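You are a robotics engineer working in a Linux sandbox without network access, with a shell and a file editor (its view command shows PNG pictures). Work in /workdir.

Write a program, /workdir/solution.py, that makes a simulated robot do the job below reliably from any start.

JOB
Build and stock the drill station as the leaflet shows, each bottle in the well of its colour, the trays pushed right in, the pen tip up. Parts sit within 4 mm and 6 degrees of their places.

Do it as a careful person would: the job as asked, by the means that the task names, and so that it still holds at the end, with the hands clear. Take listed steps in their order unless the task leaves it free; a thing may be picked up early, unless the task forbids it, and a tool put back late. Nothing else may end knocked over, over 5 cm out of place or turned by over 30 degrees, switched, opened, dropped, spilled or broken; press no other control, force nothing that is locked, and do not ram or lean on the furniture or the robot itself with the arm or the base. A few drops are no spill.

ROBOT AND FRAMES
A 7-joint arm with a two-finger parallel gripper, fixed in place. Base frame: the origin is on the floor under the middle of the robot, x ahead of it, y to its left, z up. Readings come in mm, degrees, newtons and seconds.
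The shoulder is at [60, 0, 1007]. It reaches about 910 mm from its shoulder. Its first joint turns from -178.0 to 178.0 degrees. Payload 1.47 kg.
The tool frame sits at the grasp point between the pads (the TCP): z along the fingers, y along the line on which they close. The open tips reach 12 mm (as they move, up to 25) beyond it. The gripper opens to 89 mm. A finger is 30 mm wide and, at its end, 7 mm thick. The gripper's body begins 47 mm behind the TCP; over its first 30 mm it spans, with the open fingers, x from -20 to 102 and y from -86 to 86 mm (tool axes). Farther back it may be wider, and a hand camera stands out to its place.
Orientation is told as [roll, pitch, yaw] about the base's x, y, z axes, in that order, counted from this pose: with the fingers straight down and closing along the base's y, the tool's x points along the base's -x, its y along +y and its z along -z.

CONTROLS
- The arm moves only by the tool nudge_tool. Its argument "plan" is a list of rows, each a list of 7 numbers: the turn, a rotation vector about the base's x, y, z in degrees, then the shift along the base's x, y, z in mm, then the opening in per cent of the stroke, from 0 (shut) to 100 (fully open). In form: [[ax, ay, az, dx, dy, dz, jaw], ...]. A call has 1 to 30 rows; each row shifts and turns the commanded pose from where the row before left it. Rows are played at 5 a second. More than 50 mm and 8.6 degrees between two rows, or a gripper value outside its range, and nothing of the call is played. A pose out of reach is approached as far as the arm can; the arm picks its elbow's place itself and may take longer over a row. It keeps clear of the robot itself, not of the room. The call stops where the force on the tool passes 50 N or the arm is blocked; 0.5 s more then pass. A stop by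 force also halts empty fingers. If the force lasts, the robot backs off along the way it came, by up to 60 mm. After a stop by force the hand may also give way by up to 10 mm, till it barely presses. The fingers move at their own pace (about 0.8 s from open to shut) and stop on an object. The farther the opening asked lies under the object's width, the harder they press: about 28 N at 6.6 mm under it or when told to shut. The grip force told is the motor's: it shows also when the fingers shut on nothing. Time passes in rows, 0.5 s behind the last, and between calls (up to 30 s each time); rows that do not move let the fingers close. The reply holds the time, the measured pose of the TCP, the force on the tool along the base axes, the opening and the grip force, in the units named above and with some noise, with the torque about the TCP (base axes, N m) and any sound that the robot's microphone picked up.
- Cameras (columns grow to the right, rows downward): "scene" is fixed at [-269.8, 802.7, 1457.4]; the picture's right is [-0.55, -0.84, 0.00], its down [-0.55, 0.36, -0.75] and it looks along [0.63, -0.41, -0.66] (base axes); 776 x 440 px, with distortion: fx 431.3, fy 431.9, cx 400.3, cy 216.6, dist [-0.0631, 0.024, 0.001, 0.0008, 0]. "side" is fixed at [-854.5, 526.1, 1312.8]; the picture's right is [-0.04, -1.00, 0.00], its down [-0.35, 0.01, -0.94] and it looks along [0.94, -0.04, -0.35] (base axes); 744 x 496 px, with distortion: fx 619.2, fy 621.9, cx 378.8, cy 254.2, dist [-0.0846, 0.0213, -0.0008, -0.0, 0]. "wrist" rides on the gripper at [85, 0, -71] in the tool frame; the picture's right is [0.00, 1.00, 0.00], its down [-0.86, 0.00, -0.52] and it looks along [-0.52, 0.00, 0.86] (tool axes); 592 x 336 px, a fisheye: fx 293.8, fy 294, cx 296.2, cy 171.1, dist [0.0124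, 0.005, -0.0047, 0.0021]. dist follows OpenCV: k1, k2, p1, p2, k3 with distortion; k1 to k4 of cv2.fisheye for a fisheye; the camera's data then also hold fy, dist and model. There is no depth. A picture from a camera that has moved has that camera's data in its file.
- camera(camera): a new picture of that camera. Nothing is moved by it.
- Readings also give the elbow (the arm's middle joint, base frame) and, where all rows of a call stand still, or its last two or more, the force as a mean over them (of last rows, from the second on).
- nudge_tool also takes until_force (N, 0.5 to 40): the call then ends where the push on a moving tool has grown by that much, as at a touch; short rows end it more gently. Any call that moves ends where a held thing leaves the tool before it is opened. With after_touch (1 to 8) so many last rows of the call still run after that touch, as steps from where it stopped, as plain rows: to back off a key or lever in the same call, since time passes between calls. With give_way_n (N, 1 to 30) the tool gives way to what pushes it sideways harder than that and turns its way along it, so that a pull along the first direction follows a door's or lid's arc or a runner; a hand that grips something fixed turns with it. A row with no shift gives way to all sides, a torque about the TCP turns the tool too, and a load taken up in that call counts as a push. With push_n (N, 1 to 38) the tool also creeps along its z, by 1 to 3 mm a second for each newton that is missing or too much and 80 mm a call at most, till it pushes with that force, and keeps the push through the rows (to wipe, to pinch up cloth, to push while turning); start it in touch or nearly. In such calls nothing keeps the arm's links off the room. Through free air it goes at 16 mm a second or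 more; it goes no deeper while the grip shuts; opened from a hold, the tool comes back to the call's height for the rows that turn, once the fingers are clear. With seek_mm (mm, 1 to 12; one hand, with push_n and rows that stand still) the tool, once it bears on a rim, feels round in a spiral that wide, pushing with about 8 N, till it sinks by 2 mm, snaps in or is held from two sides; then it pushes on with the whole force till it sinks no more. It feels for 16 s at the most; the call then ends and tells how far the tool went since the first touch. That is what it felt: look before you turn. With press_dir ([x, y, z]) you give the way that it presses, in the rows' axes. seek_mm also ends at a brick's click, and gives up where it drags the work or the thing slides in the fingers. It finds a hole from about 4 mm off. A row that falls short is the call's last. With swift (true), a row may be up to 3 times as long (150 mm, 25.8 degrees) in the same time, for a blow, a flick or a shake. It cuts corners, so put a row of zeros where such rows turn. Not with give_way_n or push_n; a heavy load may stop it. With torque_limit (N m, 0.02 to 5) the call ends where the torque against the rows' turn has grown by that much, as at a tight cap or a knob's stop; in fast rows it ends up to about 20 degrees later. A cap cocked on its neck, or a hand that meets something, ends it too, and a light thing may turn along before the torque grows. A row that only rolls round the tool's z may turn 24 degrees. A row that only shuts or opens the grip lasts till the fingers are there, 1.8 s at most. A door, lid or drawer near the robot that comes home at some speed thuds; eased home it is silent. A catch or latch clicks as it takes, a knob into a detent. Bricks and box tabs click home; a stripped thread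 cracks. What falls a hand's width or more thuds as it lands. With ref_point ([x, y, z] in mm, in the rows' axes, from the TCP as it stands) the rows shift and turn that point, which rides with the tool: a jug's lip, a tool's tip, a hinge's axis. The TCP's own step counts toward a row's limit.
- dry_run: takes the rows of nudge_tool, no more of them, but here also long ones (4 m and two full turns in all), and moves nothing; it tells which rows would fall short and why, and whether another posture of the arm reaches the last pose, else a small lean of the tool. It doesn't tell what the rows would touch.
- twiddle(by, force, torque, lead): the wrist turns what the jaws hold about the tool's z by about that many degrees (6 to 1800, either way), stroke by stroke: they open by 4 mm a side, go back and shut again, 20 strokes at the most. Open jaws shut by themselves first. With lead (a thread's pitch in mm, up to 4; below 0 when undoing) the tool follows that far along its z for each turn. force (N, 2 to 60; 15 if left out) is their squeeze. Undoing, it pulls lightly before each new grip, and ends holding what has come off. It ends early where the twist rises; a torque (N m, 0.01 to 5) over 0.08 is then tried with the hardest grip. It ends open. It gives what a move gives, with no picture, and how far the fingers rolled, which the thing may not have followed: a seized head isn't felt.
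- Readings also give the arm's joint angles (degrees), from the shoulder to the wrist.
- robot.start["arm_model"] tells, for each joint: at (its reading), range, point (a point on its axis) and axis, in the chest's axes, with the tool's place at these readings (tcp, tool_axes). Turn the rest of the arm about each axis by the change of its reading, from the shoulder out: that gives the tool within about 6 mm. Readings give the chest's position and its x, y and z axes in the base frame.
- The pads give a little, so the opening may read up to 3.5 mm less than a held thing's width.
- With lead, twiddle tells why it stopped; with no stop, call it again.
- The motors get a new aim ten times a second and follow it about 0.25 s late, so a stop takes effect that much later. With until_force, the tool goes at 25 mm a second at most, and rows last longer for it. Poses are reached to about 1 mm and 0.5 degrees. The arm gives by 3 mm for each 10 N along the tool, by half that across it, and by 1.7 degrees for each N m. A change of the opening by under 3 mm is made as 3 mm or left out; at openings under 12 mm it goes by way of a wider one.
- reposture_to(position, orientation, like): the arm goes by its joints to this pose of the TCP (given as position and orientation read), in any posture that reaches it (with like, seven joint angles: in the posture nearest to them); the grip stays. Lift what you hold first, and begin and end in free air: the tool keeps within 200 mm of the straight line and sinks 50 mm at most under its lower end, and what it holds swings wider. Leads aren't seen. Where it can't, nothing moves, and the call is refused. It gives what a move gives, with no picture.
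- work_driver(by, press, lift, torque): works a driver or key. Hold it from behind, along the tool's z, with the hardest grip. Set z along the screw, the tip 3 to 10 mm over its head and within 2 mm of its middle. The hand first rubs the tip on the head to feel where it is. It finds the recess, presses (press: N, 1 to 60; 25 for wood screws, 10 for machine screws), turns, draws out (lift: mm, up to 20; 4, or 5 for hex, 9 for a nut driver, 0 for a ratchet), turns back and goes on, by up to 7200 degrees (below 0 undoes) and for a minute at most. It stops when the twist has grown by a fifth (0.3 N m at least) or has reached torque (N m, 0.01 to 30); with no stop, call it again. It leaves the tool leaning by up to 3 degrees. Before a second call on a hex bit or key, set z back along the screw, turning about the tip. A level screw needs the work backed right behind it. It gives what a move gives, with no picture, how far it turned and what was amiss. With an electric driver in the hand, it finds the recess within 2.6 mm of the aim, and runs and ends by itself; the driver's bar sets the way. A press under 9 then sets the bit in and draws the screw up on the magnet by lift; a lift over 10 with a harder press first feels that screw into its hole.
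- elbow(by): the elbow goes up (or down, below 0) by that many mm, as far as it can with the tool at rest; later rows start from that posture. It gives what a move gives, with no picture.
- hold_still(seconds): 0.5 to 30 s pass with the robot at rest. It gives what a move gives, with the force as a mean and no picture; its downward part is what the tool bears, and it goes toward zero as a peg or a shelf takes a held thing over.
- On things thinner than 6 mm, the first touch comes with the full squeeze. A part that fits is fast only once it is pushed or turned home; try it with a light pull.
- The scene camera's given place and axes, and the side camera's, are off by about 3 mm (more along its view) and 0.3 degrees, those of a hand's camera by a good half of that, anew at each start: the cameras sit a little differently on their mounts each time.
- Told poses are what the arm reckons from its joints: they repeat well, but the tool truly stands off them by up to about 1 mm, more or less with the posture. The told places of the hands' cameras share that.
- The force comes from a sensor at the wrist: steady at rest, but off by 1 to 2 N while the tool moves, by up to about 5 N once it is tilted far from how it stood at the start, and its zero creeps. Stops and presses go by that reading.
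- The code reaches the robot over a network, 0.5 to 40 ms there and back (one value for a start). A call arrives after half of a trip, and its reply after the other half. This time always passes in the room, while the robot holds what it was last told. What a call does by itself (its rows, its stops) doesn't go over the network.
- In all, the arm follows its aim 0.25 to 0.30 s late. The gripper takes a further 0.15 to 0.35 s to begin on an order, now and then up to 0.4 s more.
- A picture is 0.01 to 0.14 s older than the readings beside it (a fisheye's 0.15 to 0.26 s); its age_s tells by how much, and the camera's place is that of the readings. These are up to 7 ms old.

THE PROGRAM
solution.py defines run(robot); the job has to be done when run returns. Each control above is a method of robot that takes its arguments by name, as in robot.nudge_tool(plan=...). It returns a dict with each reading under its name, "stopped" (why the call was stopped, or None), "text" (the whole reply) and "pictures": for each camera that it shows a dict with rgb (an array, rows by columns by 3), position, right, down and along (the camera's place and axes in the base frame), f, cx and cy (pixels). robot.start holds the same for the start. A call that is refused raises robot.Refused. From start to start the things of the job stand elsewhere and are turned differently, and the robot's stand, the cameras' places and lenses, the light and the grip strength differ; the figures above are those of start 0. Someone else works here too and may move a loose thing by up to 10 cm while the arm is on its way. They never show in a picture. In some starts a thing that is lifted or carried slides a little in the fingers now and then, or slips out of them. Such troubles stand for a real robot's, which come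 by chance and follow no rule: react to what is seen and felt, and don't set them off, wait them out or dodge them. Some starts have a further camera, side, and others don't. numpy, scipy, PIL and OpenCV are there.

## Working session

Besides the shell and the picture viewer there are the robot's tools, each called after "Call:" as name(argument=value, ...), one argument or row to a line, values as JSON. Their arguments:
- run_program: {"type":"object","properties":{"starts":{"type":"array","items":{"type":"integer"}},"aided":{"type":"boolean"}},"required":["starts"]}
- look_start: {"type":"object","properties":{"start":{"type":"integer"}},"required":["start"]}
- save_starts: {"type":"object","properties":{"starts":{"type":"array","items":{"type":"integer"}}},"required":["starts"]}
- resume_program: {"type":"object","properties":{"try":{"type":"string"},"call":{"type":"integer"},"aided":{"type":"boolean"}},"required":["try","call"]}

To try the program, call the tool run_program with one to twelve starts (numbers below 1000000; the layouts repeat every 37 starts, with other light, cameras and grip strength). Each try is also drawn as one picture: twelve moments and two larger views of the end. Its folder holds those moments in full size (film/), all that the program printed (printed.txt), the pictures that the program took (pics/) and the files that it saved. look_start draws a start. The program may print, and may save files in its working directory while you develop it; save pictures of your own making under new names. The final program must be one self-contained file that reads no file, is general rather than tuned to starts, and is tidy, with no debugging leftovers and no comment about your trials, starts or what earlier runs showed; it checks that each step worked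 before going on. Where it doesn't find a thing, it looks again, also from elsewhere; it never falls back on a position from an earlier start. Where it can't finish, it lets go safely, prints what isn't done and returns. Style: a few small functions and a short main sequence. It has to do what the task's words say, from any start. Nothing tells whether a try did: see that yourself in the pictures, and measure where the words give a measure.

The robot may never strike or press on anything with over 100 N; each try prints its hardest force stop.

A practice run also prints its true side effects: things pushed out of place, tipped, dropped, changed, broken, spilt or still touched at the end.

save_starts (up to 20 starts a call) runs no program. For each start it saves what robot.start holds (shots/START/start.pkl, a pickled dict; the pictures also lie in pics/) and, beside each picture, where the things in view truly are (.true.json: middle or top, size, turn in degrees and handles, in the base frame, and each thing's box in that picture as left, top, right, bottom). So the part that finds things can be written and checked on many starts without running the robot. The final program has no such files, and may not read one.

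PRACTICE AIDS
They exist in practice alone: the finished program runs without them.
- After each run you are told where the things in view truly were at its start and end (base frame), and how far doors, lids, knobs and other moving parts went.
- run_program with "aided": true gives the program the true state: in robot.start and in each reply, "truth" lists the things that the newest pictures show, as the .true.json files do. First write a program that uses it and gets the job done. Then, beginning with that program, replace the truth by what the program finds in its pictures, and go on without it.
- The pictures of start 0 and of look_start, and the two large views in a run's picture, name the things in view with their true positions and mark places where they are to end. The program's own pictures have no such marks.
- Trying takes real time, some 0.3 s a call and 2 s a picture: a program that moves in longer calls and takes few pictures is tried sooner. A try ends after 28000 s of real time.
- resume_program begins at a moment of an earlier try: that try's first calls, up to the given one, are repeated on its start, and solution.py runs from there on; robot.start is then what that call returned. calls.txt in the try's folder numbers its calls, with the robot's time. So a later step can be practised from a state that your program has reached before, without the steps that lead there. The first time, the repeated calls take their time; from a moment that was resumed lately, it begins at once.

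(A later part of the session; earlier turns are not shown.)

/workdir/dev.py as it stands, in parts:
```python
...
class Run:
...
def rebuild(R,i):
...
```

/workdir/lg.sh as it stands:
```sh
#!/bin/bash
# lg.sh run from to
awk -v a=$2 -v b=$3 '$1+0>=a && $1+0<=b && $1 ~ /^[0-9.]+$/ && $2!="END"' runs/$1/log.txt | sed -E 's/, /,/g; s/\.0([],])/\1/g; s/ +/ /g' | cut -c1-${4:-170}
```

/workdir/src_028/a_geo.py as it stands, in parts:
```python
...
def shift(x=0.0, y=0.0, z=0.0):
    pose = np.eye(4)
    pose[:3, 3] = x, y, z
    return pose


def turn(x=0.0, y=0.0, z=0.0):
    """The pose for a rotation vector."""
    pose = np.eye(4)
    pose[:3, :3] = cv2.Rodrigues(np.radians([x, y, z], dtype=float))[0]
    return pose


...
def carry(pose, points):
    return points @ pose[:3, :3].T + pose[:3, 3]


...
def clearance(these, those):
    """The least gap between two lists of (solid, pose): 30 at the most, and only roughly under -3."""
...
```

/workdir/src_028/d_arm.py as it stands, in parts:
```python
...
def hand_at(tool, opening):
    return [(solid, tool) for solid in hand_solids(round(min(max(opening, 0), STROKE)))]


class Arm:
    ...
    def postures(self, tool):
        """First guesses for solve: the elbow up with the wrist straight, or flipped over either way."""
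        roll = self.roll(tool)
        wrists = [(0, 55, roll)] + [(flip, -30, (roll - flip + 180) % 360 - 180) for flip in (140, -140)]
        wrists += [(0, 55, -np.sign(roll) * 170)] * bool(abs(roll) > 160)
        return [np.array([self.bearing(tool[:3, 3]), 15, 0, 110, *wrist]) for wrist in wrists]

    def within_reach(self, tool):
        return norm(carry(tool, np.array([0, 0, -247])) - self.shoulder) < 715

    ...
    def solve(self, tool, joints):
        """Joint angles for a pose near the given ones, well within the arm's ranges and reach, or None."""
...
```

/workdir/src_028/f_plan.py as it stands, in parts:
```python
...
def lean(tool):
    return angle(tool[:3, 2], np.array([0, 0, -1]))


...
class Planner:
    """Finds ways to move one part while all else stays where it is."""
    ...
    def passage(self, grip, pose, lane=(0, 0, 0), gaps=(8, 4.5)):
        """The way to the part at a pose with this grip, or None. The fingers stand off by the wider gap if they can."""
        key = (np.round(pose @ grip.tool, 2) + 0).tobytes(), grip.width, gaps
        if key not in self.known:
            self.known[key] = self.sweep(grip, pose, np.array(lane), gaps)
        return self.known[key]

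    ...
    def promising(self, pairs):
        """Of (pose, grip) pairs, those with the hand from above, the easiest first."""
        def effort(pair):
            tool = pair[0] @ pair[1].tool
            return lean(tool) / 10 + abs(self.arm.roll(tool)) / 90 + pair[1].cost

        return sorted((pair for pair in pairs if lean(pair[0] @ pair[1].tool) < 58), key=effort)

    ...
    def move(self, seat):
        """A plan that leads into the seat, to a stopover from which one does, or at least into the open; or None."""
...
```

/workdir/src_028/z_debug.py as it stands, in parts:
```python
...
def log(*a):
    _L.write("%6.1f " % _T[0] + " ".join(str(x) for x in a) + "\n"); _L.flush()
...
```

```bash
cd /workdir && cat src/d_arm.py src/g_job.py
```

```text
# ---------------------------------------------------------------- the arm

STROKE = 89.0
CAMERA = np.array([85.0, 0.0, -71.0])
GAZE = unit(np.array([-0.4, 0.0, 0.92]))    # the middle of what the fingers leave free of the picture
LINK = box(span(96), span(96), span(96))
MARGINS = (9, 9, 9, 2, 9, 9, 9)             # how far each joint is to keep from the ends of its range


@lru_cache(maxsize=None)
def hand_solids(opening):
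    """The fingers (six solids), the gripper's body, the camera and the wrist in the tool frame."""
    pad, tip = opening / 2, tip_reach(opening)
    profiles = [[(0, 0), (7, 0), (7, -10), (0, -10)], [(0, -10), (7, -10), (13, -16), (13, -36), (0, -36)],
                [(0, -36), (14, -36), (48, -62), (48, -76), (0, -76)]]
    fingers = [Solid([(x, side * (pad + y), tip + z) for y, z in profile for x in span(30)])
               for profile in profiles for side in (-1, 1)]
    body = Solid([(x * half, y, z) for half, z in ((25, -44), (40, -100), (43, -250))
                  for x, y in product((-1, 1), span(100))])
    camera = Solid(carry(shift(96, 0, -82) @ turn(y=-31), box(span(44), span(46), span(44)).corners))
    return fingers + [body, box((-60, -30), span(40), (-125, -73)), box((24, 90), span(36), (-105, -60)), camera]


def hand_at(tool, opening):
    return [(solid, tool) for solid in hand_solids(round(min(max(opening, 0), STROKE)))]


class Arm:
    """The robot's controls, its last readings and its kinematics."""

    def __init__(self, robot):
        model, chest = robot.start["arm_model"], np.array(robot.start["chest position"])
        self.robot, self.jaw = robot, STROKE
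        self.zero, self.limits = np.array(model["at"]), np.array(model["range"])
        self.pivots, self.axes = np.array(model["point"]) + chest, unit(np.array(model["axis"]))
        self.end = shift(*(model["tcp"] + chest))
        self.end[:3, :3] = Rotation.from_matrix(np.transpose(model["tool_axes"])).as_matrix()
        self.shoulder = self.pivots[1]
        self.note(robot.start)

    def note(self, reply, aim=None):
        """Takes in a reply; aim is the pose that the call was to end at."""
        self.tool = shift(*reply["position"])
        self.tool[:3, :3] = Rotation.from_euler("xyz", reply["orientation"], degrees=True).as_matrix() @ DOWN[:3, :3]
        self.joints, self.force = np.array(reply["joint angles"]), np.array(reply["force"])
        self.opening = reply["gripper_width"]
        stopped = reply.get("stopped")
        arrived = aim is not None and not stopped and norm(aim[:3, 3] - self.tool[:3, 3]) < 8
        self.aim = aim if arrived else self.tool
        return stopped

    def forward(self, joints):
        """The tool's pose, and a point on each joint's axis and its direction."""
        moved, pivots, axes = np.eye(4), [], []
        for pivot, axis, degrees in zip(self.pivots, self.axes, joints - self.zero):
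            pivots.append(carry(moved, pivot))
            axes.append(moved[:3, :3] @ axis)
            link = turn(*axis * degrees)
            link[:3, 3] = pivot - link[:3, :3] @ pivot
            moved = moved @ link
        return moved @ self.end, np.array(pivots), np.array(axes)

    def bearing(self, point):
        return np.degrees(np.arctan2(*(point - self.shoulder)[1::-1]))

    def roll(self, tool):
        """About where the last joint stands at this pose when the elbow is up."""
        upright = turn(z=-self.bearing(tool[:3, 3])) @ tool
        return -np.degrees(np.arctan2(upright[1, 0] + upright[0, 1], upright[0, 0] - upright[1, 1]))

    def postures(self, tool):
        """First guesses for solve: the elbow up with the wrist straight, or flipped over either way."""
        roll = self.roll(tool)
        wrists = [(0, 55, roll)] + [(flip, -30, (roll - flip + 180) % 360 - 180) for flip in (140, -140)]
        wrists += [(0, 55, -np.sign(roll) * 170)] * bool(abs(roll) > 160)
        return [np.array([self.bearing(tool[:3, 3]), 15, 0, 110, *wrist]) for wrist in wrists]

    def within_reach(self, tool):
        return norm(carry(tool, np.array([0, 0, -247])) - self.shoulder) < 715

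    def follow(self, tools, joints):
        """The postures in which the arm passes through these poses, or None."""
        track = [joints]
        for tool in tools:
            track.append(self.solve(tool, track[-1]))
            if track[-1] is None:
                return None
        return track[1:]

    def solve(self, tool, joints):
        """Joint angles for a pose near the given ones, well within the arm's ranges and reach, or None."""
        low, high = self.limits.T
        for count in range(40):
            now, pivots, axes = self.forward(joints)
            offset, rotation = difference(now, tool)
            error = np.r_[offset / 300, np.radians(rotation)]
            slopes = np.vstack([np.cross(axes, now[:3, 3] - pivots).T / 300, axes.T])
            relief = np.radians(np.clip(joints, low + 32, high - 32) - joints) * (count < 25)
            step = relief + slopes.T @ np.linalg.solve(slopes @ slopes.T + 1e-4 * np.eye(6), error - slopes @ relief)
            if abs(error).max() < 1e-3 and abs(step).max() < 0.01:
                if abs(joints[0] - self.bearing(pivots[5])) > 90:   # the same posture, the shoulder turned round
                    joints = np.r_[joints[0] % 360 - 180, -joints[1], joints[2] % 360 - 180, joints[3:]]
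                easy = norm(pivots[5] - self.shoulder) < 640 and pivots[3, 2] > self.shoulder[2]
                return joints if easy and (np.minimum(joints - low, high - joints) > MARGINS).all() else None
            joints = joints + np.degrees(step) * min(1, 0.4 / abs(step).max())
        return None

    def strain(self, joints):
        """A cost that grows as the arm nears the ends of its ranges and of its reach, or stretches its wrist."""
        slack = np.minimum(joints - self.limits[:, 0], self.limits[:, 1] - joints)
        reach = norm(self.forward(joints)[1][5] - self.shoulder)
        shortfalls = np.r_[45 - slack, reach - 590, 18 - abs(joints[5])]
        return shortfalls.clip(0).sum() / 10 + abs(joints[4]) / 100

    def links(self, joints):
        pivots = self.forward(joints)[1]
        return [(LINK, shift(*(pivots[5] + share * (pivots[3] - pivots[5])))) for share in (0, 0.3)]

    def craned(self, joints, share):
        """The posture, drawn by a share towards the one in which the arm stands high."""
        crane = np.r_[self.bearing(self.forward(joints)[1][5]), -5, 0, 80, joints[4:]]
        return joints + share * (crane - joints)

    def lifted(self, joints, share):
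        higher = self.solve(shift(z=200 * share) @ self.forward(joints)[0], joints)
        return self.craned(joints, share) if higher is None else higher

    def detours(self, start, end):
        """Lists of postures to pass between two others: none at first, then ever higher ones."""
        yield []
        for share, raised in product((0.15, 0.3, 0.5, 0.75, 1), (self.lifted, self.craned)):
            yield [raised((start + end) / 2, share)]
            yield [raised(start, share), raised(end, share)]

    def swing(self, joints, tool=None, halvings=4):
        """Goes by the joints to a posture. A step that the robot refuses is made in halves, a short one straight."""
        tool = self.forward(joints)[0] if tool is None else tool
        orientation = Rotation.from_matrix((tool @ DOWN)[:3, :3]).as_euler("xyz", degrees=True)
        try:
            return self.note(self.robot.reposture_to(position=tool[:3, 3].tolist(), orientation=orientation.tolist(),
                                                     like=joints.tolist()), tool)
        except self.robot.Refused:
            if abs(joints - self.joints).max() < 12:
                return self.glide(tool)
            if not halvings:
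                raise Barred("the robot finds no way to a posture") from None
            return self.swing((self.joints + joints) / 2, None, halvings - 1) or self.swing(joints, tool, halvings - 1)

    def nudge(self, count, aim, offset=(0, 0, 0), rotation=(0, 0, 0), **options):
        row = [*np.divide(rotation, count).tolist(), *np.divide(offset, count).tolist(), 100 * self.jaw / STROKE]
        return self.note(self.robot.nudge_tool(plan=[row] * count, **options), aim)

    def glide(self, tool, stride=25.0, **options):
        """Goes straight to a pose, stride mm a row; tells why it stopped short, if it did."""
        offset, rotation = difference(self.aim, tool)
        count = min(int(max(norm(offset) / stride, norm(rotation) / 6)) + 1, 30)
        return self.nudge(count, tool, offset, rotation, **options)

    def advance(self, offset, stride=25.0, **options):
        return self.glide(shift(*offset) @ self.aim, stride, **options)

    def rest(self):
        """Waits till the arm stands still."""
        for _ in range(6):
            before = self.tool
            self.nudge(1, self.aim)
            if norm(self.tool[:3, 3] - before[:3, 3]) < 0.5:
                return

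    def align(self, tool):
        """Goes to a pose and works off what the joints fall short of it."""
        self.glide(tool)
        if norm(self.tool[:3, 3] - tool[:3, 3]) > 1.5:
            self.rest()
        for _ in range(3):
            offset, rotation = difference(self.tool, self.aim)
            if norm(offset) > 0.6:
                self.nudge(1, self.aim, 0.7 * offset, 0.5 * rotation)

    def grip(self, opening):
        self.jaw = min(opening, STROKE)
        self.nudge(1, self.aim)


# ---------------------------------------------------------------- handling

TIPPING = 30.0      # a tray that stands out less than this lies safely on its rails
PROBES = np.vstack([(0, 0), circle(1.3, count=6), circle(2.6, count=6)[:, ::-1]])


def take(bench, part, plan):
    """Goes over the part, makes sure of its place, grips it and lifts it."""
    arm, grip, way = bench.arm, plan.grip, plan.taking
    arm.grip(way.opening)
    bench.travel(way.hover, plan.start)
    for height in (32, 6):
        pose, score = settle(part, part.pose, [bench.snap()], bench.scene(part), (5, 5, 1), 0.15)
        if score < CONFIRMED or norm((carry(pose, part.middle) - carry(part.pose, part.middle))[:2]) > 6:
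            part.mirages.append(carry(part.pose, part.middle))
            raise Setback(f"the {part.name} is not where it was")
        part.pose, tool = pose, pose @ grip.tool
        arm.align(shift(z=arm.aim[2, 3] - tool[2, 3]) @ tool)
        if arm.glide(shift(z=height) @ tool, 4, until_force=5):
            raise Fumbled(f"the fingers met something at the {part.name}")
    if arm.glide(tool, 1, until_force=3) and arm.tool[2, 3] - tool[2, 3] > 4:
        raise Fumbled(f"the fingers met something at the {part.name}")
    arm.grip(0)
    if not -4.5 < arm.opening - grip.width < 2:
        raise Fumbled(f"the fingers missed the {part.name}")
    astray = carry(inv(arm.tool), tool[:3, 3]) * (1, 0, 1)
    bench.held, bench.hold = part, shift(*astray) @ inv(grip.tool)
    bench.check(arm.advance(20 * UP, 3))
    bench.check(arm.glide(shift(z=way.rise) @ tool))


def rake(bench, part):
    """Draws a part that the fingers cannot get round into the open, with their tips behind it or on its top."""
    arm, (way, bite, stroke) = bench.arm, Planner(bench, part).raking()
    bench.travel(way.hover, way.postures[0][1])
    arm.grip(0)
    arm.align(way.hover)
    if not arm.glide(shift(z=10) @ way.tool, 5, until_force=4) and arm.advance(-26 * UP, 1, until_force=3):
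        arm.advance(-bite * UP)
        if arm.advance(stroke, 2, until_force=2.5 if bite < 0 else 5):
            part.snags.append(unit(stroke))
    arm.advance(way.rise * UP, 10)
    part.lose(carry(part.pose, part.middle) + stroke)


def regauge(bench, view):
    """Measures how the part sits in the fingers; it may have slid or swivelled between the pads."""
    arm, part, scene = bench.arm, bench.held, bench.scene()
    tips, expected = arm.tool @ shift(z=tip_reach(arm.opening) - 6), arm.tool @ bench.hold
    hollow = any(mark.window for mark in part.marks)    # the edge of its floor is easily taken for its rim

    def tried(slide):
        pose, score = fit(part, tips @ slide @ inv(tips) @ expected, [view], scene, (3, 1, 3, 0.5, 4, 1.5), tips)
        offset, rotation = difference(tips, pose @ inv(expected) @ tips)
        if hollow:
            return pose, score - norm(offset) / 50 - norm(rotation) / 200 - 0.3 * overspill(part, pose, view)
        return pose, score - norm(offset / (50, 50, 50 if offset[2] > 0 else 250)) - norm(rotation) / 100

    pose, merit = tried(np.eye(4))
    slides = [] if hollow else [shift(*-drop * tips[2, :3] * (1, 0, 1)) for drop in range(3, 22, 3)]
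    if merit < 0.7:
        slides += [turn(y=sign * swivel) for swivel in (3.5, 7, 10, 14, 22) for sign in (-1, 1)]
        slides += [shift(x, 0, z) for radius in (5, 10) for x, z in circle(radius, count=8)]
    pose, _ = max([(pose, max(merit + (0.03 if hollow else 0.07), 0.3)), *map(tried, slides)], key=score_of)
    if agreement(part, pose, [view], scene) > CONFIRMED:
        bench.hold = inv(arm.tool) @ pose


def line_up(bench, plan):
    """Takes a picture of the held part and the base; returns the lane, or raises if the plan no longer fits."""
    view, middle = bench.snap(), bench.base.pose[:3, 3]
    bench.check_load()
    regauge(bench, view)
    if plan.seat.final and not track_base(bench, [view]):
        track_base(bench, bench.look(middle, 330) + bench.look(middle, 330, 30, 35), lost=True)
        raise Setback("the base is not where it was")
    offset, rotation = difference(plan.grip.tool, inv(bench.hold))
    if norm(offset) > 4.5 or norm(rotation) > 4:
        raise Setback(f"the {bench.held.name} has shifted in the fingers")
    return Lane(bench, plan)


class Lane:
    """The hand's last straight way, on which it brings a part into its seat."""

    def __init__(self, bench, plan):
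        self.arm, self.seat, self.axes = bench.arm, plan.seat, bench.base.pose[:3, :3]
        self.home, self.out = bench.base.pose @ plan.goal @ inv(bench.hold), self.axes @ plan.seat.way_out
        self.idle = self.arm.force      # what the sensor reads while the hand touches nothing

    def at(self, distance, aside=(0, 0)):
        return shift(*self.axes @ (self.seat.short_by(distance) + (*aside, 0))) @ self.home

    def to_go(self):
        return (self.arm.tool[:3, 3] - self.home[:3, 3]) @ self.out

    def press(self, distance, stride, force):
        """Goes on from where the hand is till so much is left to go; tells whether a touch stopped it."""
        return self.arm.advance((distance - self.to_go()) * self.out, stride, until_force=force)

    def ease(self):
        """Gives way a little to what pushes the part across the lane."""
        push = self.arm.force - self.idle
        across = push - (push @ self.out) * self.out
        if norm(across) > 0.8:
            self.arm.advance(unit(across))

    def enter(self):
        """Goes to the lane's mouth: over it first, then down."""
        mouth = self.at(self.seat.depth + 8)
        return (self.arm.glide(shift(z=self.arm.aim[2, 3] - mouth[2, 3]) @ mouth)
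                or self.arm.glide(mouth, 5, until_force=6))

    def lower_in(self):
        """Lowers the part into its hole; where it bears on the rim, tries again a little to each side."""
        arm, depth = self.arm, self.seat.depth
        for aside in PROBES:
            arm.align(self.at(depth + 3, aside))
            if not (self.press(depth - 4.5, 0.7, 3) and self.press(depth - 4.5, 0.7, 3)):
                if self.press(-3, 1, 5) and self.to_go() > 2.5:
                    self.press(-3, 1, 8)
                return self.to_go() < depth / 2
            if arm.opening < 2.5:
                break
        return False

    def slide_in(self):
        """Slides the part most of the way in over its rails, and lowers it onto them."""
        arm, depth = self.arm, self.seat.depth
        for aside in (0, -1, 1, -2, 2):
            arm.align(self.at(depth + 4, (aside, 0)))
            if not (self.press(depth - 10, 1, 3) and self.press(depth - 10, 1, 3)) or arm.opening < 2.5:
                break
        for stride, force in ((4, 3), (2, 3), (2, 4), (2, 5), (2, 5)):
            if 15 < self.to_go() < depth - 6 and self.press(10, stride, force):
                self.ease()
        if self.to_go() < TIPPING:
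            arm.advance(-(self.seat.ride + 2) * UP, 0.5, until_force=2)
        return self.to_go() < TIPPING

    def sound(self):
        """Feels for the rim beside the hole; tells how much lower the part hangs than it was thought to."""
        self.arm.align(self.at(self.seat.depth + 28, (4, 4)))
        return self.to_go() - self.seat.depth if self.press(self.seat.depth - 6, 1, 3) else 0.0

    def push_home(self, end):
        """Pushes a tray right in with a corner of the shut fingers, till its handle ends at this point."""
        arm, room = self.arm, min(self.to_go(), TIPPING) + 14
        corners = carry(self.at(0), np.array([(x, 0, tip_reach(0)) for x in span(30)]))
        self.home = shift(*end - min(corners, key=self.out.dot)) @ self.home
        arm.advance((room - self.to_go()) * self.out, 8)
        arm.grip(0)
        if arm.opening > 2.5:
            return arm.grip(arm.opening + 10)
        if not arm.glide(self.at(room - 4), 2, until_force=3):
            arm.align(arm.aim)
            if not (self.press(1, 1.5, 4) and self.press(1, 1.5, 4)):
                arm.align(self.at(0))

    def leave(self, rise):
        self.arm.advance(25 * self.out, 8)
        self.arm.advance(self.out * (60, 60, 0) + max(rise - 25 * self.out[2], 0) * UP)


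def insert(bench, plan):
    """Brings the held part from over its seat into it; returns the lane by which the hand went."""
    arm, seat = bench.arm, plan.seat
    lane = line_up(bench, plan)
    stopped = lane.enter()
    bench.check(lane.to_go() > seat.depth + 28 and stopped)
    if not seat.depth:
        lane.press(-12, 1, 3)
        return lane
    if not stopped:
        lane = line_up(bench, plan)
        if lane.slide_in() if seat.ride else lane.lower_in():
            return lane
    arm.advance((seat.depth + 8 + 20 * (not seat.ride) - lane.to_go()) * lane.out, 5)
    bench.check_load()
    if not seat.ride:
        sag = lane.sound()
        bench.hold = inv(arm.tool) @ shift(z=-sag) @ arm.tool @ bench.hold
    raise Setback(f"the {bench.held.name} does not go in")


def deliver(bench, plan):
    """Carries the held part to the plan's seat, puts it in and lets go."""
    arm, part, seat = bench.arm, bench.held, plan.seat
    bench.travel(plan.placing.hover, plan.end)
    lane = insert(bench, plan)
    bench.check_load()
    part.pose, bench.held = arm.tool @ bench.hold, None
    arm.grip(plan.placing.opening)
    if seat.ride:
        part.pose = bench.base.pose @ plan.goal
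        lane.push_home(carry(part.pose, HANDLE_END))
    lane.leave(plan.placing.rise)
    if seat.final:
        bench.fitted.append(part)
    else:
        part.lose()


def push_again(bench, plan):
    """Comes back to a tray that still stands out."""
    lane = Lane(bench, plan)
    bench.arm.grip(0)
    bench.travel(plan.placing.hover, plan.end)
    bench.check(lane.enter())
    lane.push_home(carry(bench.base.pose @ plan.goal, HANDLE_END))
    lane.leave(plan.placing.rise)


def misfit(bench, part, seat, views):
    """How far the views show the part off its seat, 1 being the tolerance; None if they do not show it there."""
    goal = min((bench.base.pose @ pose for pose in alike(part, seat.pose)), key=lambda pose: norm(pose - part.pose))
    guesses = [goal] + [shift(*bench.base.pose[:3, :3] @ seat.way_out * short) @ goal for short in (6, 12)]
    pose, score = best_fit(part, guesses, views, bench.scene(part), (3, 3, 2, 2, 2, 3), 0.7 if seat.ride else 0.5)
    if score < (SEEN + CONFIRMED) / 2:
        return None
    part.pose = pose
    return max(norm(carry(pose, part.middle) - carry(goal, part.middle)) / 4, norm(difference(goal, pose)[1]) / 6)


def confirm(bench, part, seat):
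    """Like misfit, by a look from where the hand is and, if that leaves a doubt, from elsewhere."""
    views, off = [], None
    for how in (None, (230, 0, 40), (230, 120, 25), (230, -120, 25)):
        if off is None or off > 0.8:
            views = (views[1:] + bench.look(carry(part.pose, part.middle), *how)) if how else [bench.snap()]
            track_base(bench, views)
            off = misfit(bench, part, seat, views)
    return off


def recover(bench, part):
    """After a setback, brings the hand into free air; a part that it does not hold has to be looked for."""
    arm = bench.arm
    if bench.held and arm.opening < 2.5:
        bench.held = None
        part.lose(arm.tool[:3, 3])
    elif not bench.held and part.pose is not None and part not in bench.fitted:
        part.lose()
    if not bench.held:
        arm.grip(max(arm.jaw, arm.opening + 10))
    arm.advance(max(bench.table[2, 3] + 190 - arm.tool[2, 3], 0) * UP, 10)


def seated(bench, part, plan):
    """Checks a part that was just put in; one that is off its seat or found elsewhere has to be taken again."""
    off, put = confirm(bench, part, plan.seat), part.pose
    if plan.seat.ride and off is not None and off > 0.8:
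        push_again(bench, plan)
        off = confirm(bench, part, plan.seat)
        if off is not None and off > 1.3:
            bench.doubtful.append(part)
            return True
    if off is None and not find_again(bench, part.lose()):
        bench.doubtful.append(part)
        part.pose, off = put, 0
    if off is None or off > 1.3:
        bench.fitted.remove(part)
    return part in bench.fitted


def assemble(bench, part, seat, may_wait):
    """Brings one part into its seat, trying again after a setback; tells whether it is there.

    A part that may wait is left alone if it is hemmed in.
    """
    fumbles = retries = 0
    for _ in range(30):
        try:
            if part in bench.fitted:
                if seated(bench, part, plan):
                    return True
            elif bench.held:
                deliver(bench, plan := Planner(bench, part).onward(bench.hold, [plan.seat] if retries < 5 else []))
            elif part.pose is None and not find_again(bench, part):
                return False
            elif fumbles < 2 and (plan := Planner(bench, part).move(seat)):
                retries = 0
                take(bench, part, plan)
                deliver(bench, plan)
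            elif may_wait:
                return False
            else:
                fumbles = 0
                rake(bench, part)
        except Setback as setback:
            print(setback)
            fumbles, retries = fumbles + isinstance(setback, Fumbled), retries + 1
            recover(bench, part)
            if part in bench.fitted and retries > 3:
                break
    if part not in bench.fitted:
        raise Setback(f"giving up at the {part.name}")
    bench.doubtful.append(part)
    return True


def put_down(bench):
    """Lets go of what the hand still holds: at a free place, or else straight below."""
    try:
        deliver(bench, Planner(bench, bench.held).onward(bench.hold, []))
    except Setback:
        bench.arm.advance(-400 * UP, 10, until_force=4)
        bench.arm.grip(bench.arm.opening + 15)
        bench.arm.advance(100 * UP)


def leaflet_steps():
    """The leaflet's steps in their order, each a list of parts with their seats."""
    bottles = [(bottle_part(colour), Seat(shift(*well, -WELL_DEPTH), WELL_DEPTH)) for colour, well in WELLS.items()]
    sides = [(side_part("left side"), Seat(shift(-SIDE_X, TOWER_Y), TAB)),
             (side_part("right side"), Seat(shift(SIDE_X, TOWER_Y) @ turn(z=180), TAB))]
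    back = back_part(), Seat(shift(0, BACK_Y), TAB)
    roof = roof_part(), Seat(shift(0, TOWER_Y, TOWER_HEIGHT), 8)
    trays = [(tray_part(colour), Seat(shift(0, BACK_Y - 4, top), 97, (0, -1, 0), 3))
             for colour, top in RAIL_TOPS.items()]
    pen = pen_part(), Seat(shift(*PEN_HOLE, -2.5), TAB)
    pot = pot_part(), Seat(shift(0, TOWER_Y, TOWER_HEIGHT + 8), 12)
    return [bottles, sides] + [[single] for single in (back, roof, *trays, pen, pot)]


def build(bench, steps):
    """Does the steps in order. Within one, a part that is hemmed in or not found waits for the others."""
    for step in steps:
        waiting = [(part, seat) for part, seat in step if not assemble(bench, part, seat, may_wait=len(step) > 1)]
        for part, seat in waiting:
            if not assemble(bench, part, seat, may_wait=False):
                raise Setback(f"giving up at the {part.name}")
    bench.arm.advance(60 * UP)


def report(bench, parts):
    missing = [part.name for part in parts if part not in bench.fitted]
    unsure = [f"{part.name} (put in, but not seen in its seat)" for part in bench.fitted if part in bench.doubtful]
    print("not done:", ", ".join(missing + unsure) or "nothing")


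def run(robot):
    bench, steps = Bench(robot), leaflet_steps()
    parts = [part for step in steps for part, _ in step]
    try:
        survey(bench, parts)
        build(bench, steps)
    except (Setback, robot.Refused) as setback:
        print(setback)
        if bench.held:
            put_down(bench)
    report(bench, parts)
```

```bash
cd /workdir && ls runs/028_start59 runs/028_start59/film; grep -E "SETBACK|RAKE|PLAN|search" runs/028_start59/log.txt | awk '$1>900' | head -50
```

```text
runs/028_start59:
calls.txt
film
film.png
log.txt
pics
printed.txt
solution.py
start.pkl
states.pkl
truth.pkl

runs/028_start59/film:
00_0s.png
01_77s.png
02_132s.png
03_208s.png
04_322s.png
05_560s.png
06_849s.png
07_1048s.png
08_1321s.png
09_1631s.png
10_2019s.png
11_2391s.png
 968.1 PLAN pink tray  lean 15/15 cost 12.7 w 13.8 [70.0, 58.0, 25.0, 54.0, -14.0, 84.0, -146.0] [55.0, -13.0, 1.0, 144.0, -5.0, 35.0, 15.0]
1032.1 PLAN yellow tray  lean 15/15 cost 5.8 w 13.8 [83.0, 43.0, -3.0, 83.0, -8.0, 41.0, 35.0] [55.0, -13.0, 1.0, 144.0, -5.0, 34.0, 16.0]
1040.9 SETBACK the yellow tray is not where it was
1056.6  search yellow tray 3 ([-405.2, 75.7, -16.0], 'yaw 15 tilt 0.0 score 0.88')
1056.6 PLAN yellow tray  lean 15/15 cost 6.8 w 13.8 [86.0, 51.0, -2.0, 69.0, -7.0, 47.0, 30.0] [55.0, -13.0, 1.0, 144.0, -5.0, 34.0, 16.0]
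1120.5 PLAN teal tray  lean 15/15 cost 6.8 w 13.8 [77.0, 5.0, -1.0, 143.0, -3.0, 17.0, 7.0] [55.0, -14.0, 1.0, 143.0, -5.0, 36.0, 16.0]
1180.8 PLAN pen  lean 15/15 cost 4.0 w 13.4 [18.0, 41.0, 1.0, 72.0, 3.0, 53.0, -13.0] [38.0, 30.0, 2.0, 88.0, 13.0, 53.0, -57.0]
1209.4 SETBACK the pen slipped out of the fingers
1222.3  search pen 3 ([200.7, 77.5, 6.6], 'yaw -269 tilt 106.4 score 0.77')
1222.3 PLAN none pen
1222.3 RAKE pen [194.4, 71.1, 40.8] 1.2 [-14.3, 14.0, 0.0]
1282.1  search pen 3 ([193.5, 92.0, 1.9], 'yaw 83 tilt 103.6 score 0.77')
1282.1 PLAN none pen
1282.1 RAKE pen [181.6, 82.4, 35.6] 1.2 [-5.4, 19.3, 0.0]
1339.4  search pen 3 ([189.6, 98.7, -10.4], 'yaw 80 tilt 94.3 score 0.78')
1339.4 PLAN none pen
1339.4 RAKE pen [177.1, 95.0, 21.8] 1.2 [-5.7, 5.6, 0.0]
1380.8  search pen 3 ([187.1, 102.8, -10.8], 'yaw 79 tilt 94.0 score 0.81')
1380.8 PLAN none pen
1380.8 RAKE pen [178.7, 94.8, 21.3] 1.2 [-11.9, 11.7, 0.0]
1419.1  search pen 3 ([184.4, 108.8, -11.1], 'yaw 64 tilt 93.7 score 0.81')
1419.1 PLAN none pen
1419.1 RAKE pen [182.1, 94.9, 24.2] 1.2 [1.7, 6.5, -0.0]
1455.4  search pen 3 ([184.7, 113.2, -15.4], 'yaw 63 tilt 90.0 score 0.80')
1455.4 PLAN none pen
1455.4 RAKE pen [210.5, 125.8, 7.7] -1.5 [-19.3, -5.4, 0.0]
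1495.1  search pen 3 ([169.1, 122.8, -15.4], 'yaw 56 tilt 90.0 score 0.81')
1495.1 PLAN none pen
1495.1 RAKE pen [232.4, 193.0, 7.7] -1.5 [-28.0, -28.6, 0.0]
1536.7  search pen 3 ([172.3, 120.9, -15.4], 'yaw 69 tilt 90.0 score 0.80')
1536.7 PLAN none pen
1536.7 RAKE pen [209.6, 167.9, 7.7] -1.5 [-28.0, -28.6, 0.0]
1576.4  search pen 3 ([157.8, 125.0, -15.4], 'yaw 72 tilt 90.0 score 0.80')
1576.4 PLAN none pen
1576.4 RAKE pen [191.3, 168.3, 7.7] -1.5 [-28.0, -28.6, 0.0]
1617.7  search pen 3 ([145.5, 128.5, -15.4], 'yaw 72 tilt 90.0 score 0.79')
1617.7 PLAN none pen
1617.7 RAKE pen [177.6, 170.4, 7.7] -1.5 [-28.0, -28.6, 0.0]
1660.2  search pen 3 ([131.1, 133.2, -15.4], 'yaw 64 tilt 90.0 score 0.82')
1660.2 PLAN none pen
1660.2 RAKE pen [132.8, 190.1, 2.1] -1.5 [10.8, -38.5, -0.0]
1703.1  search pen 3 ([149.8, 122.9, -15.4], 'yaw 63 tilt 90.0 score 0.80')
1703.1 PLAN none pen
1703.1 RAKE pen [196.7, 177.8, 7.7] -1.5 [-28.0, -28.6, 0.0]
1744.8  search pen 3 ([141.5, 125.8, -15.4], 'yaw 69 tilt 90.0 score 0.79')
1744.8 PLAN none pen
1744.8 RAKE pen [179.7, 173.1, 7.7] -1.5 [-28.0, -28.6, 0.0]
1787.6  search pen 3 ([132.6, 127.3, -15.4], 'yaw 72 tilt 90.0 score 0.81')
1787.6 PLAN none pen
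1787.6 RAKE pen [165.5, 169.7, 7.7] -1.5 [-28.0, -28.6, 0.0]
```

View /workdir/runs/028_start59/film.png

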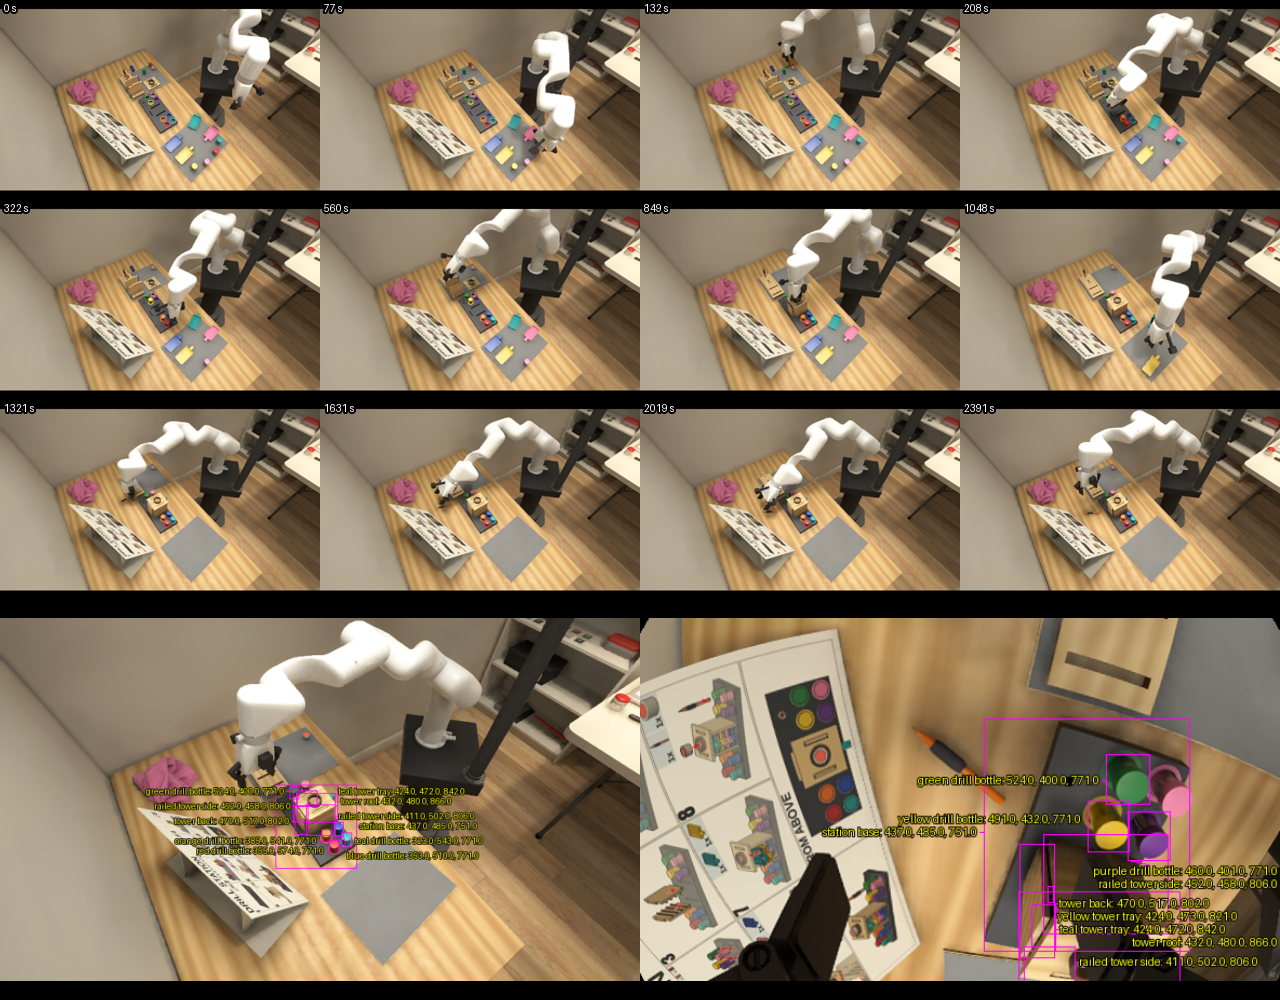

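```bash
cd /workdir && cat t62.py; cat dev.py; ./lg.sh 028_start59 1180 1230 200
```

```text
from dev import *
R=Run('027_start52')
bench,N,SE=rebuild(R,18)
p=N['yellow bottle']
for k in range(3):
    w,b,s=Planner(bench,p).raking(); print(b,(bench.base.pose[:3,:3].T@s).round()); p.snags.append(unit(s))
for c in ('green','teal','blue','purple','pink'):
    q=N[c+' bottle']; pl=Planner(bench,q).move(SE[q.name]); print(c,pl and round(pl.cost,1)); q.pose=bench.base.pose@SE[q.name].pose; bench.fitted.append(q)
for k in range(4):
    pl=Planner(bench,p).move(SE[p.name]); print(pl and (round(pl.cost,1),pl.seat.final,lean(pl.taking.tool),lean(pl.placing.tool),pl.goal[:3,3],pl.goal[2,2]))
    p.pose=bench.base.pose@pl.goal
    if pl.seat.final: break
import glob,pickle,json,sys
src=''.join(open(f).read() for f in sorted(glob.glob('/workdir/src/[a-y]_*.py')))
exec(compile(src,'core','exec'),globals())
from util import save,sheet,truth,load
def overlay(view,items,sc=2,scene=(),crop=None):
    im=cv2.resize(view.lens['rgb'],None,fx=sc,fy=sc,interpolation=cv2.INTER_CUBIC); U=[]
    for part,pose in items:
        t=Trace(view,part,pose,[s for s in scene if s[0] not in part.solids],1.5)
        if len(t.pixels)==0: continue
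        for (u,v),s in zip((t.pixels+.5)*sc-.5,t.support()):
            cv2.circle(im,(int(round(u)),int(round(v))),1,(0,255,255) if s>.5 else (255,0,255),-1); U.append((u,v))
    if crop and U:
        U=np.array(U); a=np.maximum(U.min(0)-crop,0).astype(int); b=(U.max(0)+crop).astype(int); im=im[a[1]:b[1],a[0]:b[0]]
    return im
def yaw(P): return np.degrees(np.arctan2(P[1,0],P[0,0]))
def wview(c,w=89):
    told=shift(*c['position']); told[:3,:3]=np.transpose([c[a] for a in ('right','down','along')])
    M=shift(85,0,-71); M[:3,:3]=np.transpose([[0,1,0],[-.856,0,-.517],[-.517,0,.856]])
    return View(c,hand_at(told@inv(M),w)[:6])
def dataset(s):
    S=pickle.load(open(f'/workdir/runs/006_start{s}/shots.pkl','rb')); V=[wview(c) for _,c,_ in S]
    b=[t for t in truth(s) if t['name']=='station base'][0]
    base=base_part(); base.pose=shift(*b['centre'][:2],762)@turn(z=b['yaw'])
    m,bal=calibrate(base,[V[i] for i in (0,1,2,5)])
    for v in V: v.correct(m,bal)
    return base,V
class Run:
    def __init__(s,d):
        s.d=glob.glob(f'/workdir/runs/{d}')[0]; s.S=pickle.load(open(s.d+'/states.pkl','rb'))
        s.files=sorted(glob.glob(s.d+'/pics/*_wrist.png'),key=lambda f:int(f.split('/')[-1].split('_')[0]))
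        s.files=s.files[len(s.files)-len(s.S):]
        s.parts={p.name:p for p in [p for p,_ in sum(leaflet_steps(),[])]+[base_part(),rack_part(),leaflet_part()]}
    def view(s,i):
        st=s.S[i]; c=dict(st['cam']); c['rgb']=cv2.imread(s.files[i])[...,::-1].copy()
        v=View(c,hand_at(st['tool'],st['opening'])[:6]); k=s.S[max(i,min(5,len(s.S)-1))]; v.correct(k['mount'],k['balance']); return v
    def scene(s,i,*without):
        st=s.S[i]; return [x for n,P in st['poses'].items() if P is not None and n not in without and n!=st['held'] for x in s.parts[n].placed(P)]
    def show(s,i,sc=2,crop=None,only=None):
        st=s.S[i]; return overlay(s.view(i),[(s.parts[n],P) for n,g,P,x in st['fits'] if not only or only in n],sc,s.scene(i,*[f[0] for f in st['fits']]),crop)
class _R:
    def __init__(s,k): s.start=load(k)
def rebuild(R,i):
    "a Bench as it stood at picture i of a run"
    import re
    bench=Bench(_R(int(re.search(r'start(\d+)',R.d)[1])%37)); st=R.S[i]; steps=sum(leaflet_steps(),[]); N={p.name:p for p,_ in steps}
    N.update(base=bench.base,rack=bench.rack,leaflet=leaflet_part())
    for n,P in st['poses'].items(): N[n].pose=P
    bench.things=[N[n] for n in st['poses']]; bench.mount,bench.balance=st['mount'],st['balance']
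    return bench,N,{p.name:s for p,s in steps}
1180.8 fit track_base base pic 110 score 0.97 d [0.1,-0.2,0] [0,-0,0]
1180.8 fit misfit teal tray pic 110 score 0.70 d [-0,0.5,0.2] [-0.3,0,0]
1180.8 fit misfit teal tray pic 110 score 0.26 d [0.1,0.7,0.1] [-0.1,-0.1,0.2]
1180.8 fit misfit teal tray pic 110 score 0.19 d [-0.1,0.6,0.1] [-0.1,-0,0.1]
1180.8 MISFIT teal tray 0.14 [-0.1,41.5,72.9]
1180.8 PLAN pen lean 15/15 cost 4.0 w 13.4 [18,41,1,72,3,53,-13] [38,30,2,88,13,53,-57]
1183.0 grip 29.4 -> 28.8 0.0 F [-0.3,0.6,-0.3]
1185.2 swing [387.5,35.7,154] err [0.4,-0,0.1] [0.1,-0.1,0.1] F [-0.1,0,-0.4] w 28.8 J[18,41,0,72,4,52,-13] dJ 1 
1186.0 fit take pen pic 111 score 0.57 d [-0.1,-0.2,-0.1] [0,-0,1.4]
1186.9 glide [387.2,35.6,154] err [0.1,0.1,0.1] [0.1,-0.2,-0.1] F [-0.1,0.5,-0.4] w 28.8 J3,-14 
1190.2 glide [387.2,35.5,102.5] err [0,0,0.6] [0.1,-0.2,-0.1] F [-0.3,0.4,-0.5] w 28.8 J3,-14 5 
1191.0 fit take pen pic 112 score 0.71 d [-0.2,-0.1,-0.1] [-0,0,-0.7]
1191.9 glide [387,35.6,102.4] err [0.1,0.2,0.5] [0.1,-0.2,0.1] F [-0.3,0.5,-0.4] w 28.8 J3,-14 
1194.6 glide [387,35.1,76.5] err [0.2,-0.3,0.7] [0.1,-0.2,0.1] F [-0.2,0.4,-0.5] w 28.8 J3,-14 5 
1197.4 glide [386.2,35.4,70.5] err [-0.6,0.1,0.7] [0.1,-0.2,0.1] F [-0.1,0.4,-0.3] w 28.8 J3,-14 3 
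1198.8 grip 0 -> 13.6 20.0 F [-0.1,0.5,-0.4]
1200.7 glide [386.7,35.9,90.5] err [-0.2,0.5,0.7] [0.1,-0.2,0.1] F [-0.2,0.5,-0.7] w 13.6 J3,-14 
1202.0 glide [386.6,35.4,154.1] err [-0.3,0,0.3] [-0,-0.1,0.1] F [-0.2,0.5,-0.2] w 13.6 J3,-13 
1203.0 swing [353.2,41.5,153.7] err [] [] F [0,-0.1,-0.8] w 13.6 J[19,39,3,74,3,52,-18] dJ 2 
1204.0 swing [314.5,48.3,153.4] err [] [] F [-0.3,0.7,-0.4] w 13.6 J[22,38,2,76,5,52,-24] dJ 1 
1204.8 swing [280.8,51.2,152.9] err [] [] F [0.3,0.3,-0.4] w 13.6 J[26,37,1,78,8,53,-30] dJ 1 
1206.5 swing [244,52.9,152.2] err [] [] F [0,0.5,-0.6] w 13.6 J[26,35,3,80,7,52,-35] dJ 2 
1207.8 TEXT stopped: the held thing left the tool; the commanded pose is now the measured one
1207.8 swing [211,51.4,151.6] err [] [] F [0.1,0.7,-0.4] w 0.0 J[29,34,3,82,9,53,-41] dJ 1 the held thing left the tool; the commanded pose is now the 
1209.4 grip 0 -> 0.0 16.2 F [0,0.4,-0.4]
1209.4 SETBACK the pen slipped out of the fingers
1210.6 grip 10.0 -> 9.9 0.0 F [-0.1,0.4,-0.3]
1211.5 glide [209.6,52.1,168] err [-1.4,0.7,0.4] [0,-0.1,-0] F [-0.1,0.4,-0.3] w 9.9 J8,-40 
1213.2 swing [176,58.1,182.4] err [0.2,0.1,0.3] [-0.2,-0.1,0.1] F [0,-0.5,-0.6] w 9.9 J[36,46,2,53,-1,81,-88] dJ 2 
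1215.0 grip 89.0 -> 88.3 0.1 F [0.1,-0.2,-0.5]
1218.3 swing [184.6,-37.9,183.9] err [0.2,0.3,-0.3] [0.1,0.2,-0.2] F [-0.4,1.3,-0.3] w 88.3 J[36,6,-1,130,-1,10,-9] dJ 1 
1221.6 swing [244.1,58.2,182] err [0.1,0.2,-0.1] [0.1,0.1,0.1] F [0.4,0.2,-0.6] w 88.3 J[31,52,-1,44,1,84,66] dJ 1 
1222.3 search pen 3 ([200.7,77.5,6.6],'yaw -269 tilt 106.4 score 0.77')
1222.3 PLAN none pen
1222.3 RAKE pen [194.4,71.1,40.8] 1.2 [-14.3,14,0]
```

```bash
cd /workdir && cat > t63.py <<'E'
from dev import *
import collections
R=Run('028_start59')
print(len(R.S))
seen=[]
for i,st in enumerate(R.S):
    P=st['poses'].get('pen')
    if P is not None and abs(P[2,2])<0.5 and not any(norm(P-Q)<1 for Q in seen):
        seen.append(P)
        if len(seen)%3!=1: continue
        bench,N,SE=rebuild(R,i); p=N['pen']
        pl=Planner(bench,p)
        m=carry(P,p.middle)
        c=collections.Counter()
        for _,g in pl.promising([(P,g) for g in p.grips]):
            tool=P@g.tool
            if not bench.arm.within_reach(tool): c['reach']+=1; continue
            if clearance(hand_at(tool,g.width+9),pl.obstacles)<0.8: c['hand']+=1; continue
            if not any(bench.arm.solve(tool,q) is not None for q in bench.arm.postures(tool)): c['ik']+=1; continue
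            if not pl.passage(g,P): c['pass']+=1; continue
            c['ok']+=1
        mv=pl.move(SE['pen'])
        print(i,(inv(bench.base.pose)@np.r_[m,1])[:3].round(),'dist',norm((m-bench.arm.shoulder)[:2]).round(),'dir',(bench.base.pose[:3,:3].T@P[:3,2]).round(2),dict(c),mv and (round(mv.cost,1),mv.seat.final,round(lean(mv.taking.tool))))
print((inv(bench.base.pose)@N['leaflet'].pose).round(1))
E
time python t63.py
```

```text
200Traceback (most recent call last):
  File "/workdir/t63.py", line 24, in <module>
    print((inv(bench.base.pose)@N['leaflet'].pose).round(1))
               ^^^^^
NameError: name 'bench' is not defined. Did you mean: 'Bench'?

real	0m1.403s
user	0m1.145s
sys	0m0.086s
```

```bash
cd /workdir && grep -n "def brief" -A8 src/z_debug.py; grep -n "search" -B1 -A6 src/z_debug.py | head -50; python - <<'E'
from dev import *
R=Run('028_start59')
for i in (120,150,199):
    st=R.S[i]; print(st.keys(), [(f[0],f[3]) for f in st['fits']][:5], st['poses']['pen'])
E
```

```text
53-    if who == "best_fit": who = sys._getframe(2).f_code.co_name
54:    if who not in ("search", "settle", "grounded", "calibrate", "<listcomp>", "<genexpr>", "<lambda>") and hasattr(views[0], "n"):
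55-        b = _B[0].base.pose; d = difference(inv(b) @ guess @ shift(*part.middle), inv(b) @ pose @ shift(*part.middle))
56-        if who != "tried" or sys._getframe(2).f_code.co_name == "regauge" and (not _S[views[-1].n]["fits"] or score > max(f[3] for f in _S[views[-1].n]["fits"]) + .03): log(" fit", who, part.name, "pic", views[-1].n, "score %.2f" % score, "d", r1(d[0]), r1(d[1]))
57-        _S[views[-1].n]["fits"].append((part.name, guess, pose, score))
58-    return pose, score
59-_settle = settle
60-def settle(part, guess, views, *a, **k):
--
66-    return pose, score
67:_search = Bench.search
68:def search(self, part, views, *a, **k):
69:    r = _search(self, part, views, *a, **k)
70:    log(" search", part.name, len(views), r and (loc(part.pose), "yaw %.0f tilt %.1f score %.2f" % (np.degrees(np.arctan2(*(inv(self.base.pose) @ part.pose)[1::-1, 1])) - 90,
71-        angle(part.pose[:3, 2], np.array([0, 0, 1.])), agreement(part, part.pose, views, self.scene(part)))))
72-    return r
73:Bench.search = search
74-_move = Planner.move
75-def move(self, seat):
76-    p = _move(self, seat); part = self.part
77-    if p: log("PLAN", part.name, "" if p.seat is seat else "PARK" + str(r1(p.goal[:3, 3], 0)) + "up%.1f" % p.goal[2, 2], "lean %.0f/%.0f cost %.1f w %.1f" % (lean(p.taking.tool), lean(p.placing.tool), p.cost, p.grip.width), r1(p.start, 0), r1(p.end, 0))
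78-    else: log("PLAN none", part.name)
79-    return p
dict_keys(['tool', 'opening', 'mount', 'balance', 'held', 'hold', 'poses', 'cam', 'fits', 'why']) [] None
dict_keys(['tool', 'opening', 'mount', 'balance', 'held', 'hold', 'poses', 'cam', 'fits', 'why']) [] None
dict_keys(['tool', 'opening', 'mount', 'balance', 'held', 'hold', 'poses', 'cam', 'fits', 'why']) [] None
```

```bash
cd /workdir && cat > t63.py <<'E'
from dev import *
import collections,re
R=Run('028_start59')
bench,N,SE=rebuild(R,150); p=N['pen']
print((inv(bench.base.pose)@N['leaflet'].pose).round(1), (inv(bench.base.pose)@np.r_[bench.arm.shoulder,1]).round())
bench.fitted=[t for t in bench.things if t.name not in('pen','wax pot','base','rack','leaflet')]
L=[l for l in open(R.d+'/log.txt') if 'search pen' in l and float(l.split()[0])>1200]
for l in L[::2]:
    x,y,z,yw,tilt=[float(v) for v in re.findall(r'-?\d+\.?\d*',l.split('(')[1])[:5]]
    P=bench.base.pose@shift(x,y,z)@turn(z=yw)@turn(y=tilt); p.pose=P
    pl=Planner(bench,p)
    m=carry(P,p.middle)
    c=collections.Counter()
    for _,g in pl.promising([(P,g) for g in p.grips]):
        tool=P@g.tool
        if not bench.arm.within_reach(tool): c['reach']+=1; continue
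        if clearance(hand_at(tool,g.width+9),pl.obstacles)<0.8: c['hand']+=1; continue
        if not any(bench.arm.solve(tool,q) is not None for q in bench.arm.postures(tool)): c['ik']+=1; continue
        if not pl.passage(g,P): c['pass']+=1; continue
        c['ok']+=1
    mv=pl.move(SE['pen'])
    print(l.split()[0],(inv(bench.base.pose)@np.r_[m,1])[:3].round(),'dist',norm((m-bench.arm.shoulder)[:2]).round(),'dir',(bench.base.pose[:3,:3].T@P[:3,2]).round(2),dict(c),mv and (round(mv.cost,1),mv.seat.final,round(lean(mv.taking.tool))))
E
time python t63.py
```

```text
[[  1.   -0.3   0.   -7.3]
 [  0.3   1.   -0.  224. ]
 [ -0.    0.    1.  -16.7]
 [  0.    0.    0.    1. ]] [  83. -609.  245.    1.]
1222.3 [200. 119.  -6.] dist 738.0 dir [-0.02  0.96 -0.28] {'reach': 48} None
1339.4 [197. 142. -14.] dist 760.0 dir [ 0.17  0.98 -0.07] {'reach': 76} None
1419.1 [204. 148. -14.] dist 767.0 dir [ 0.44  0.9  -0.06] {'reach': 74, 'hand': 2} None
1495.1 [194. 159. -15.] dist 776.0 dir [0.56 0.83 0.  ] {'reach': 72, 'hand': 10} None
1576.4 [171. 167. -15.] dist 781.0 dir [0.31 0.95 0.  ] {'reach': 82} None
1660.2 [150. 173. -15.] dist 785.0 dir [0.44 0.9  0.  ] {'reach': 78, 'hand': 4} None
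1744.8 [157. 167. -15.] dist 780.0 dir [0.36 0.93 0.  ] {'reach': 82} None
1829.4 [131. 174. -15.] dist 784.0 dir [0.29 0.96 0.  ] {'reach': 82} None
1917.3 [ 99. 151. -15.] dist 761.0 dir [0.93 0.36 0.  ] {'reach': 62, 'hand': 20} None
2004.0 [ 97. 147. -15.] dist 756.0 dir [0.48 0.87 0.  ] {'reach': 66, 'hand': 16} None
2086.5 [ 91. 147. -15.] dist 756.0 dir [0.1  0.99 0.  ] {'reach': 80, 'hand': 2} None
2169.2 [ 83. 143. -15.] dist 752.0 dir [0.26 0.97 0.  ] {'reach': 72, 'hand': 10} None
2256.9 [ 81. 143. -15.] dist 753.0 dir [0.48 0.87 0.  ] {'reach': 66, 'hand': 16} None
2329.8 [ 83. 142. -15.] dist 752.0 dir [0.48 0.87 0.  ] {'reach': 66, 'hand': 16} None
2378.8 [ 82. 142. -15.] dist 752.0 dir [0.48 0.87 0.  ] {'reach': 66, 'hand': 16} None
real	1m41.920s
user	1m41.671s
sys	0m0.063s
```

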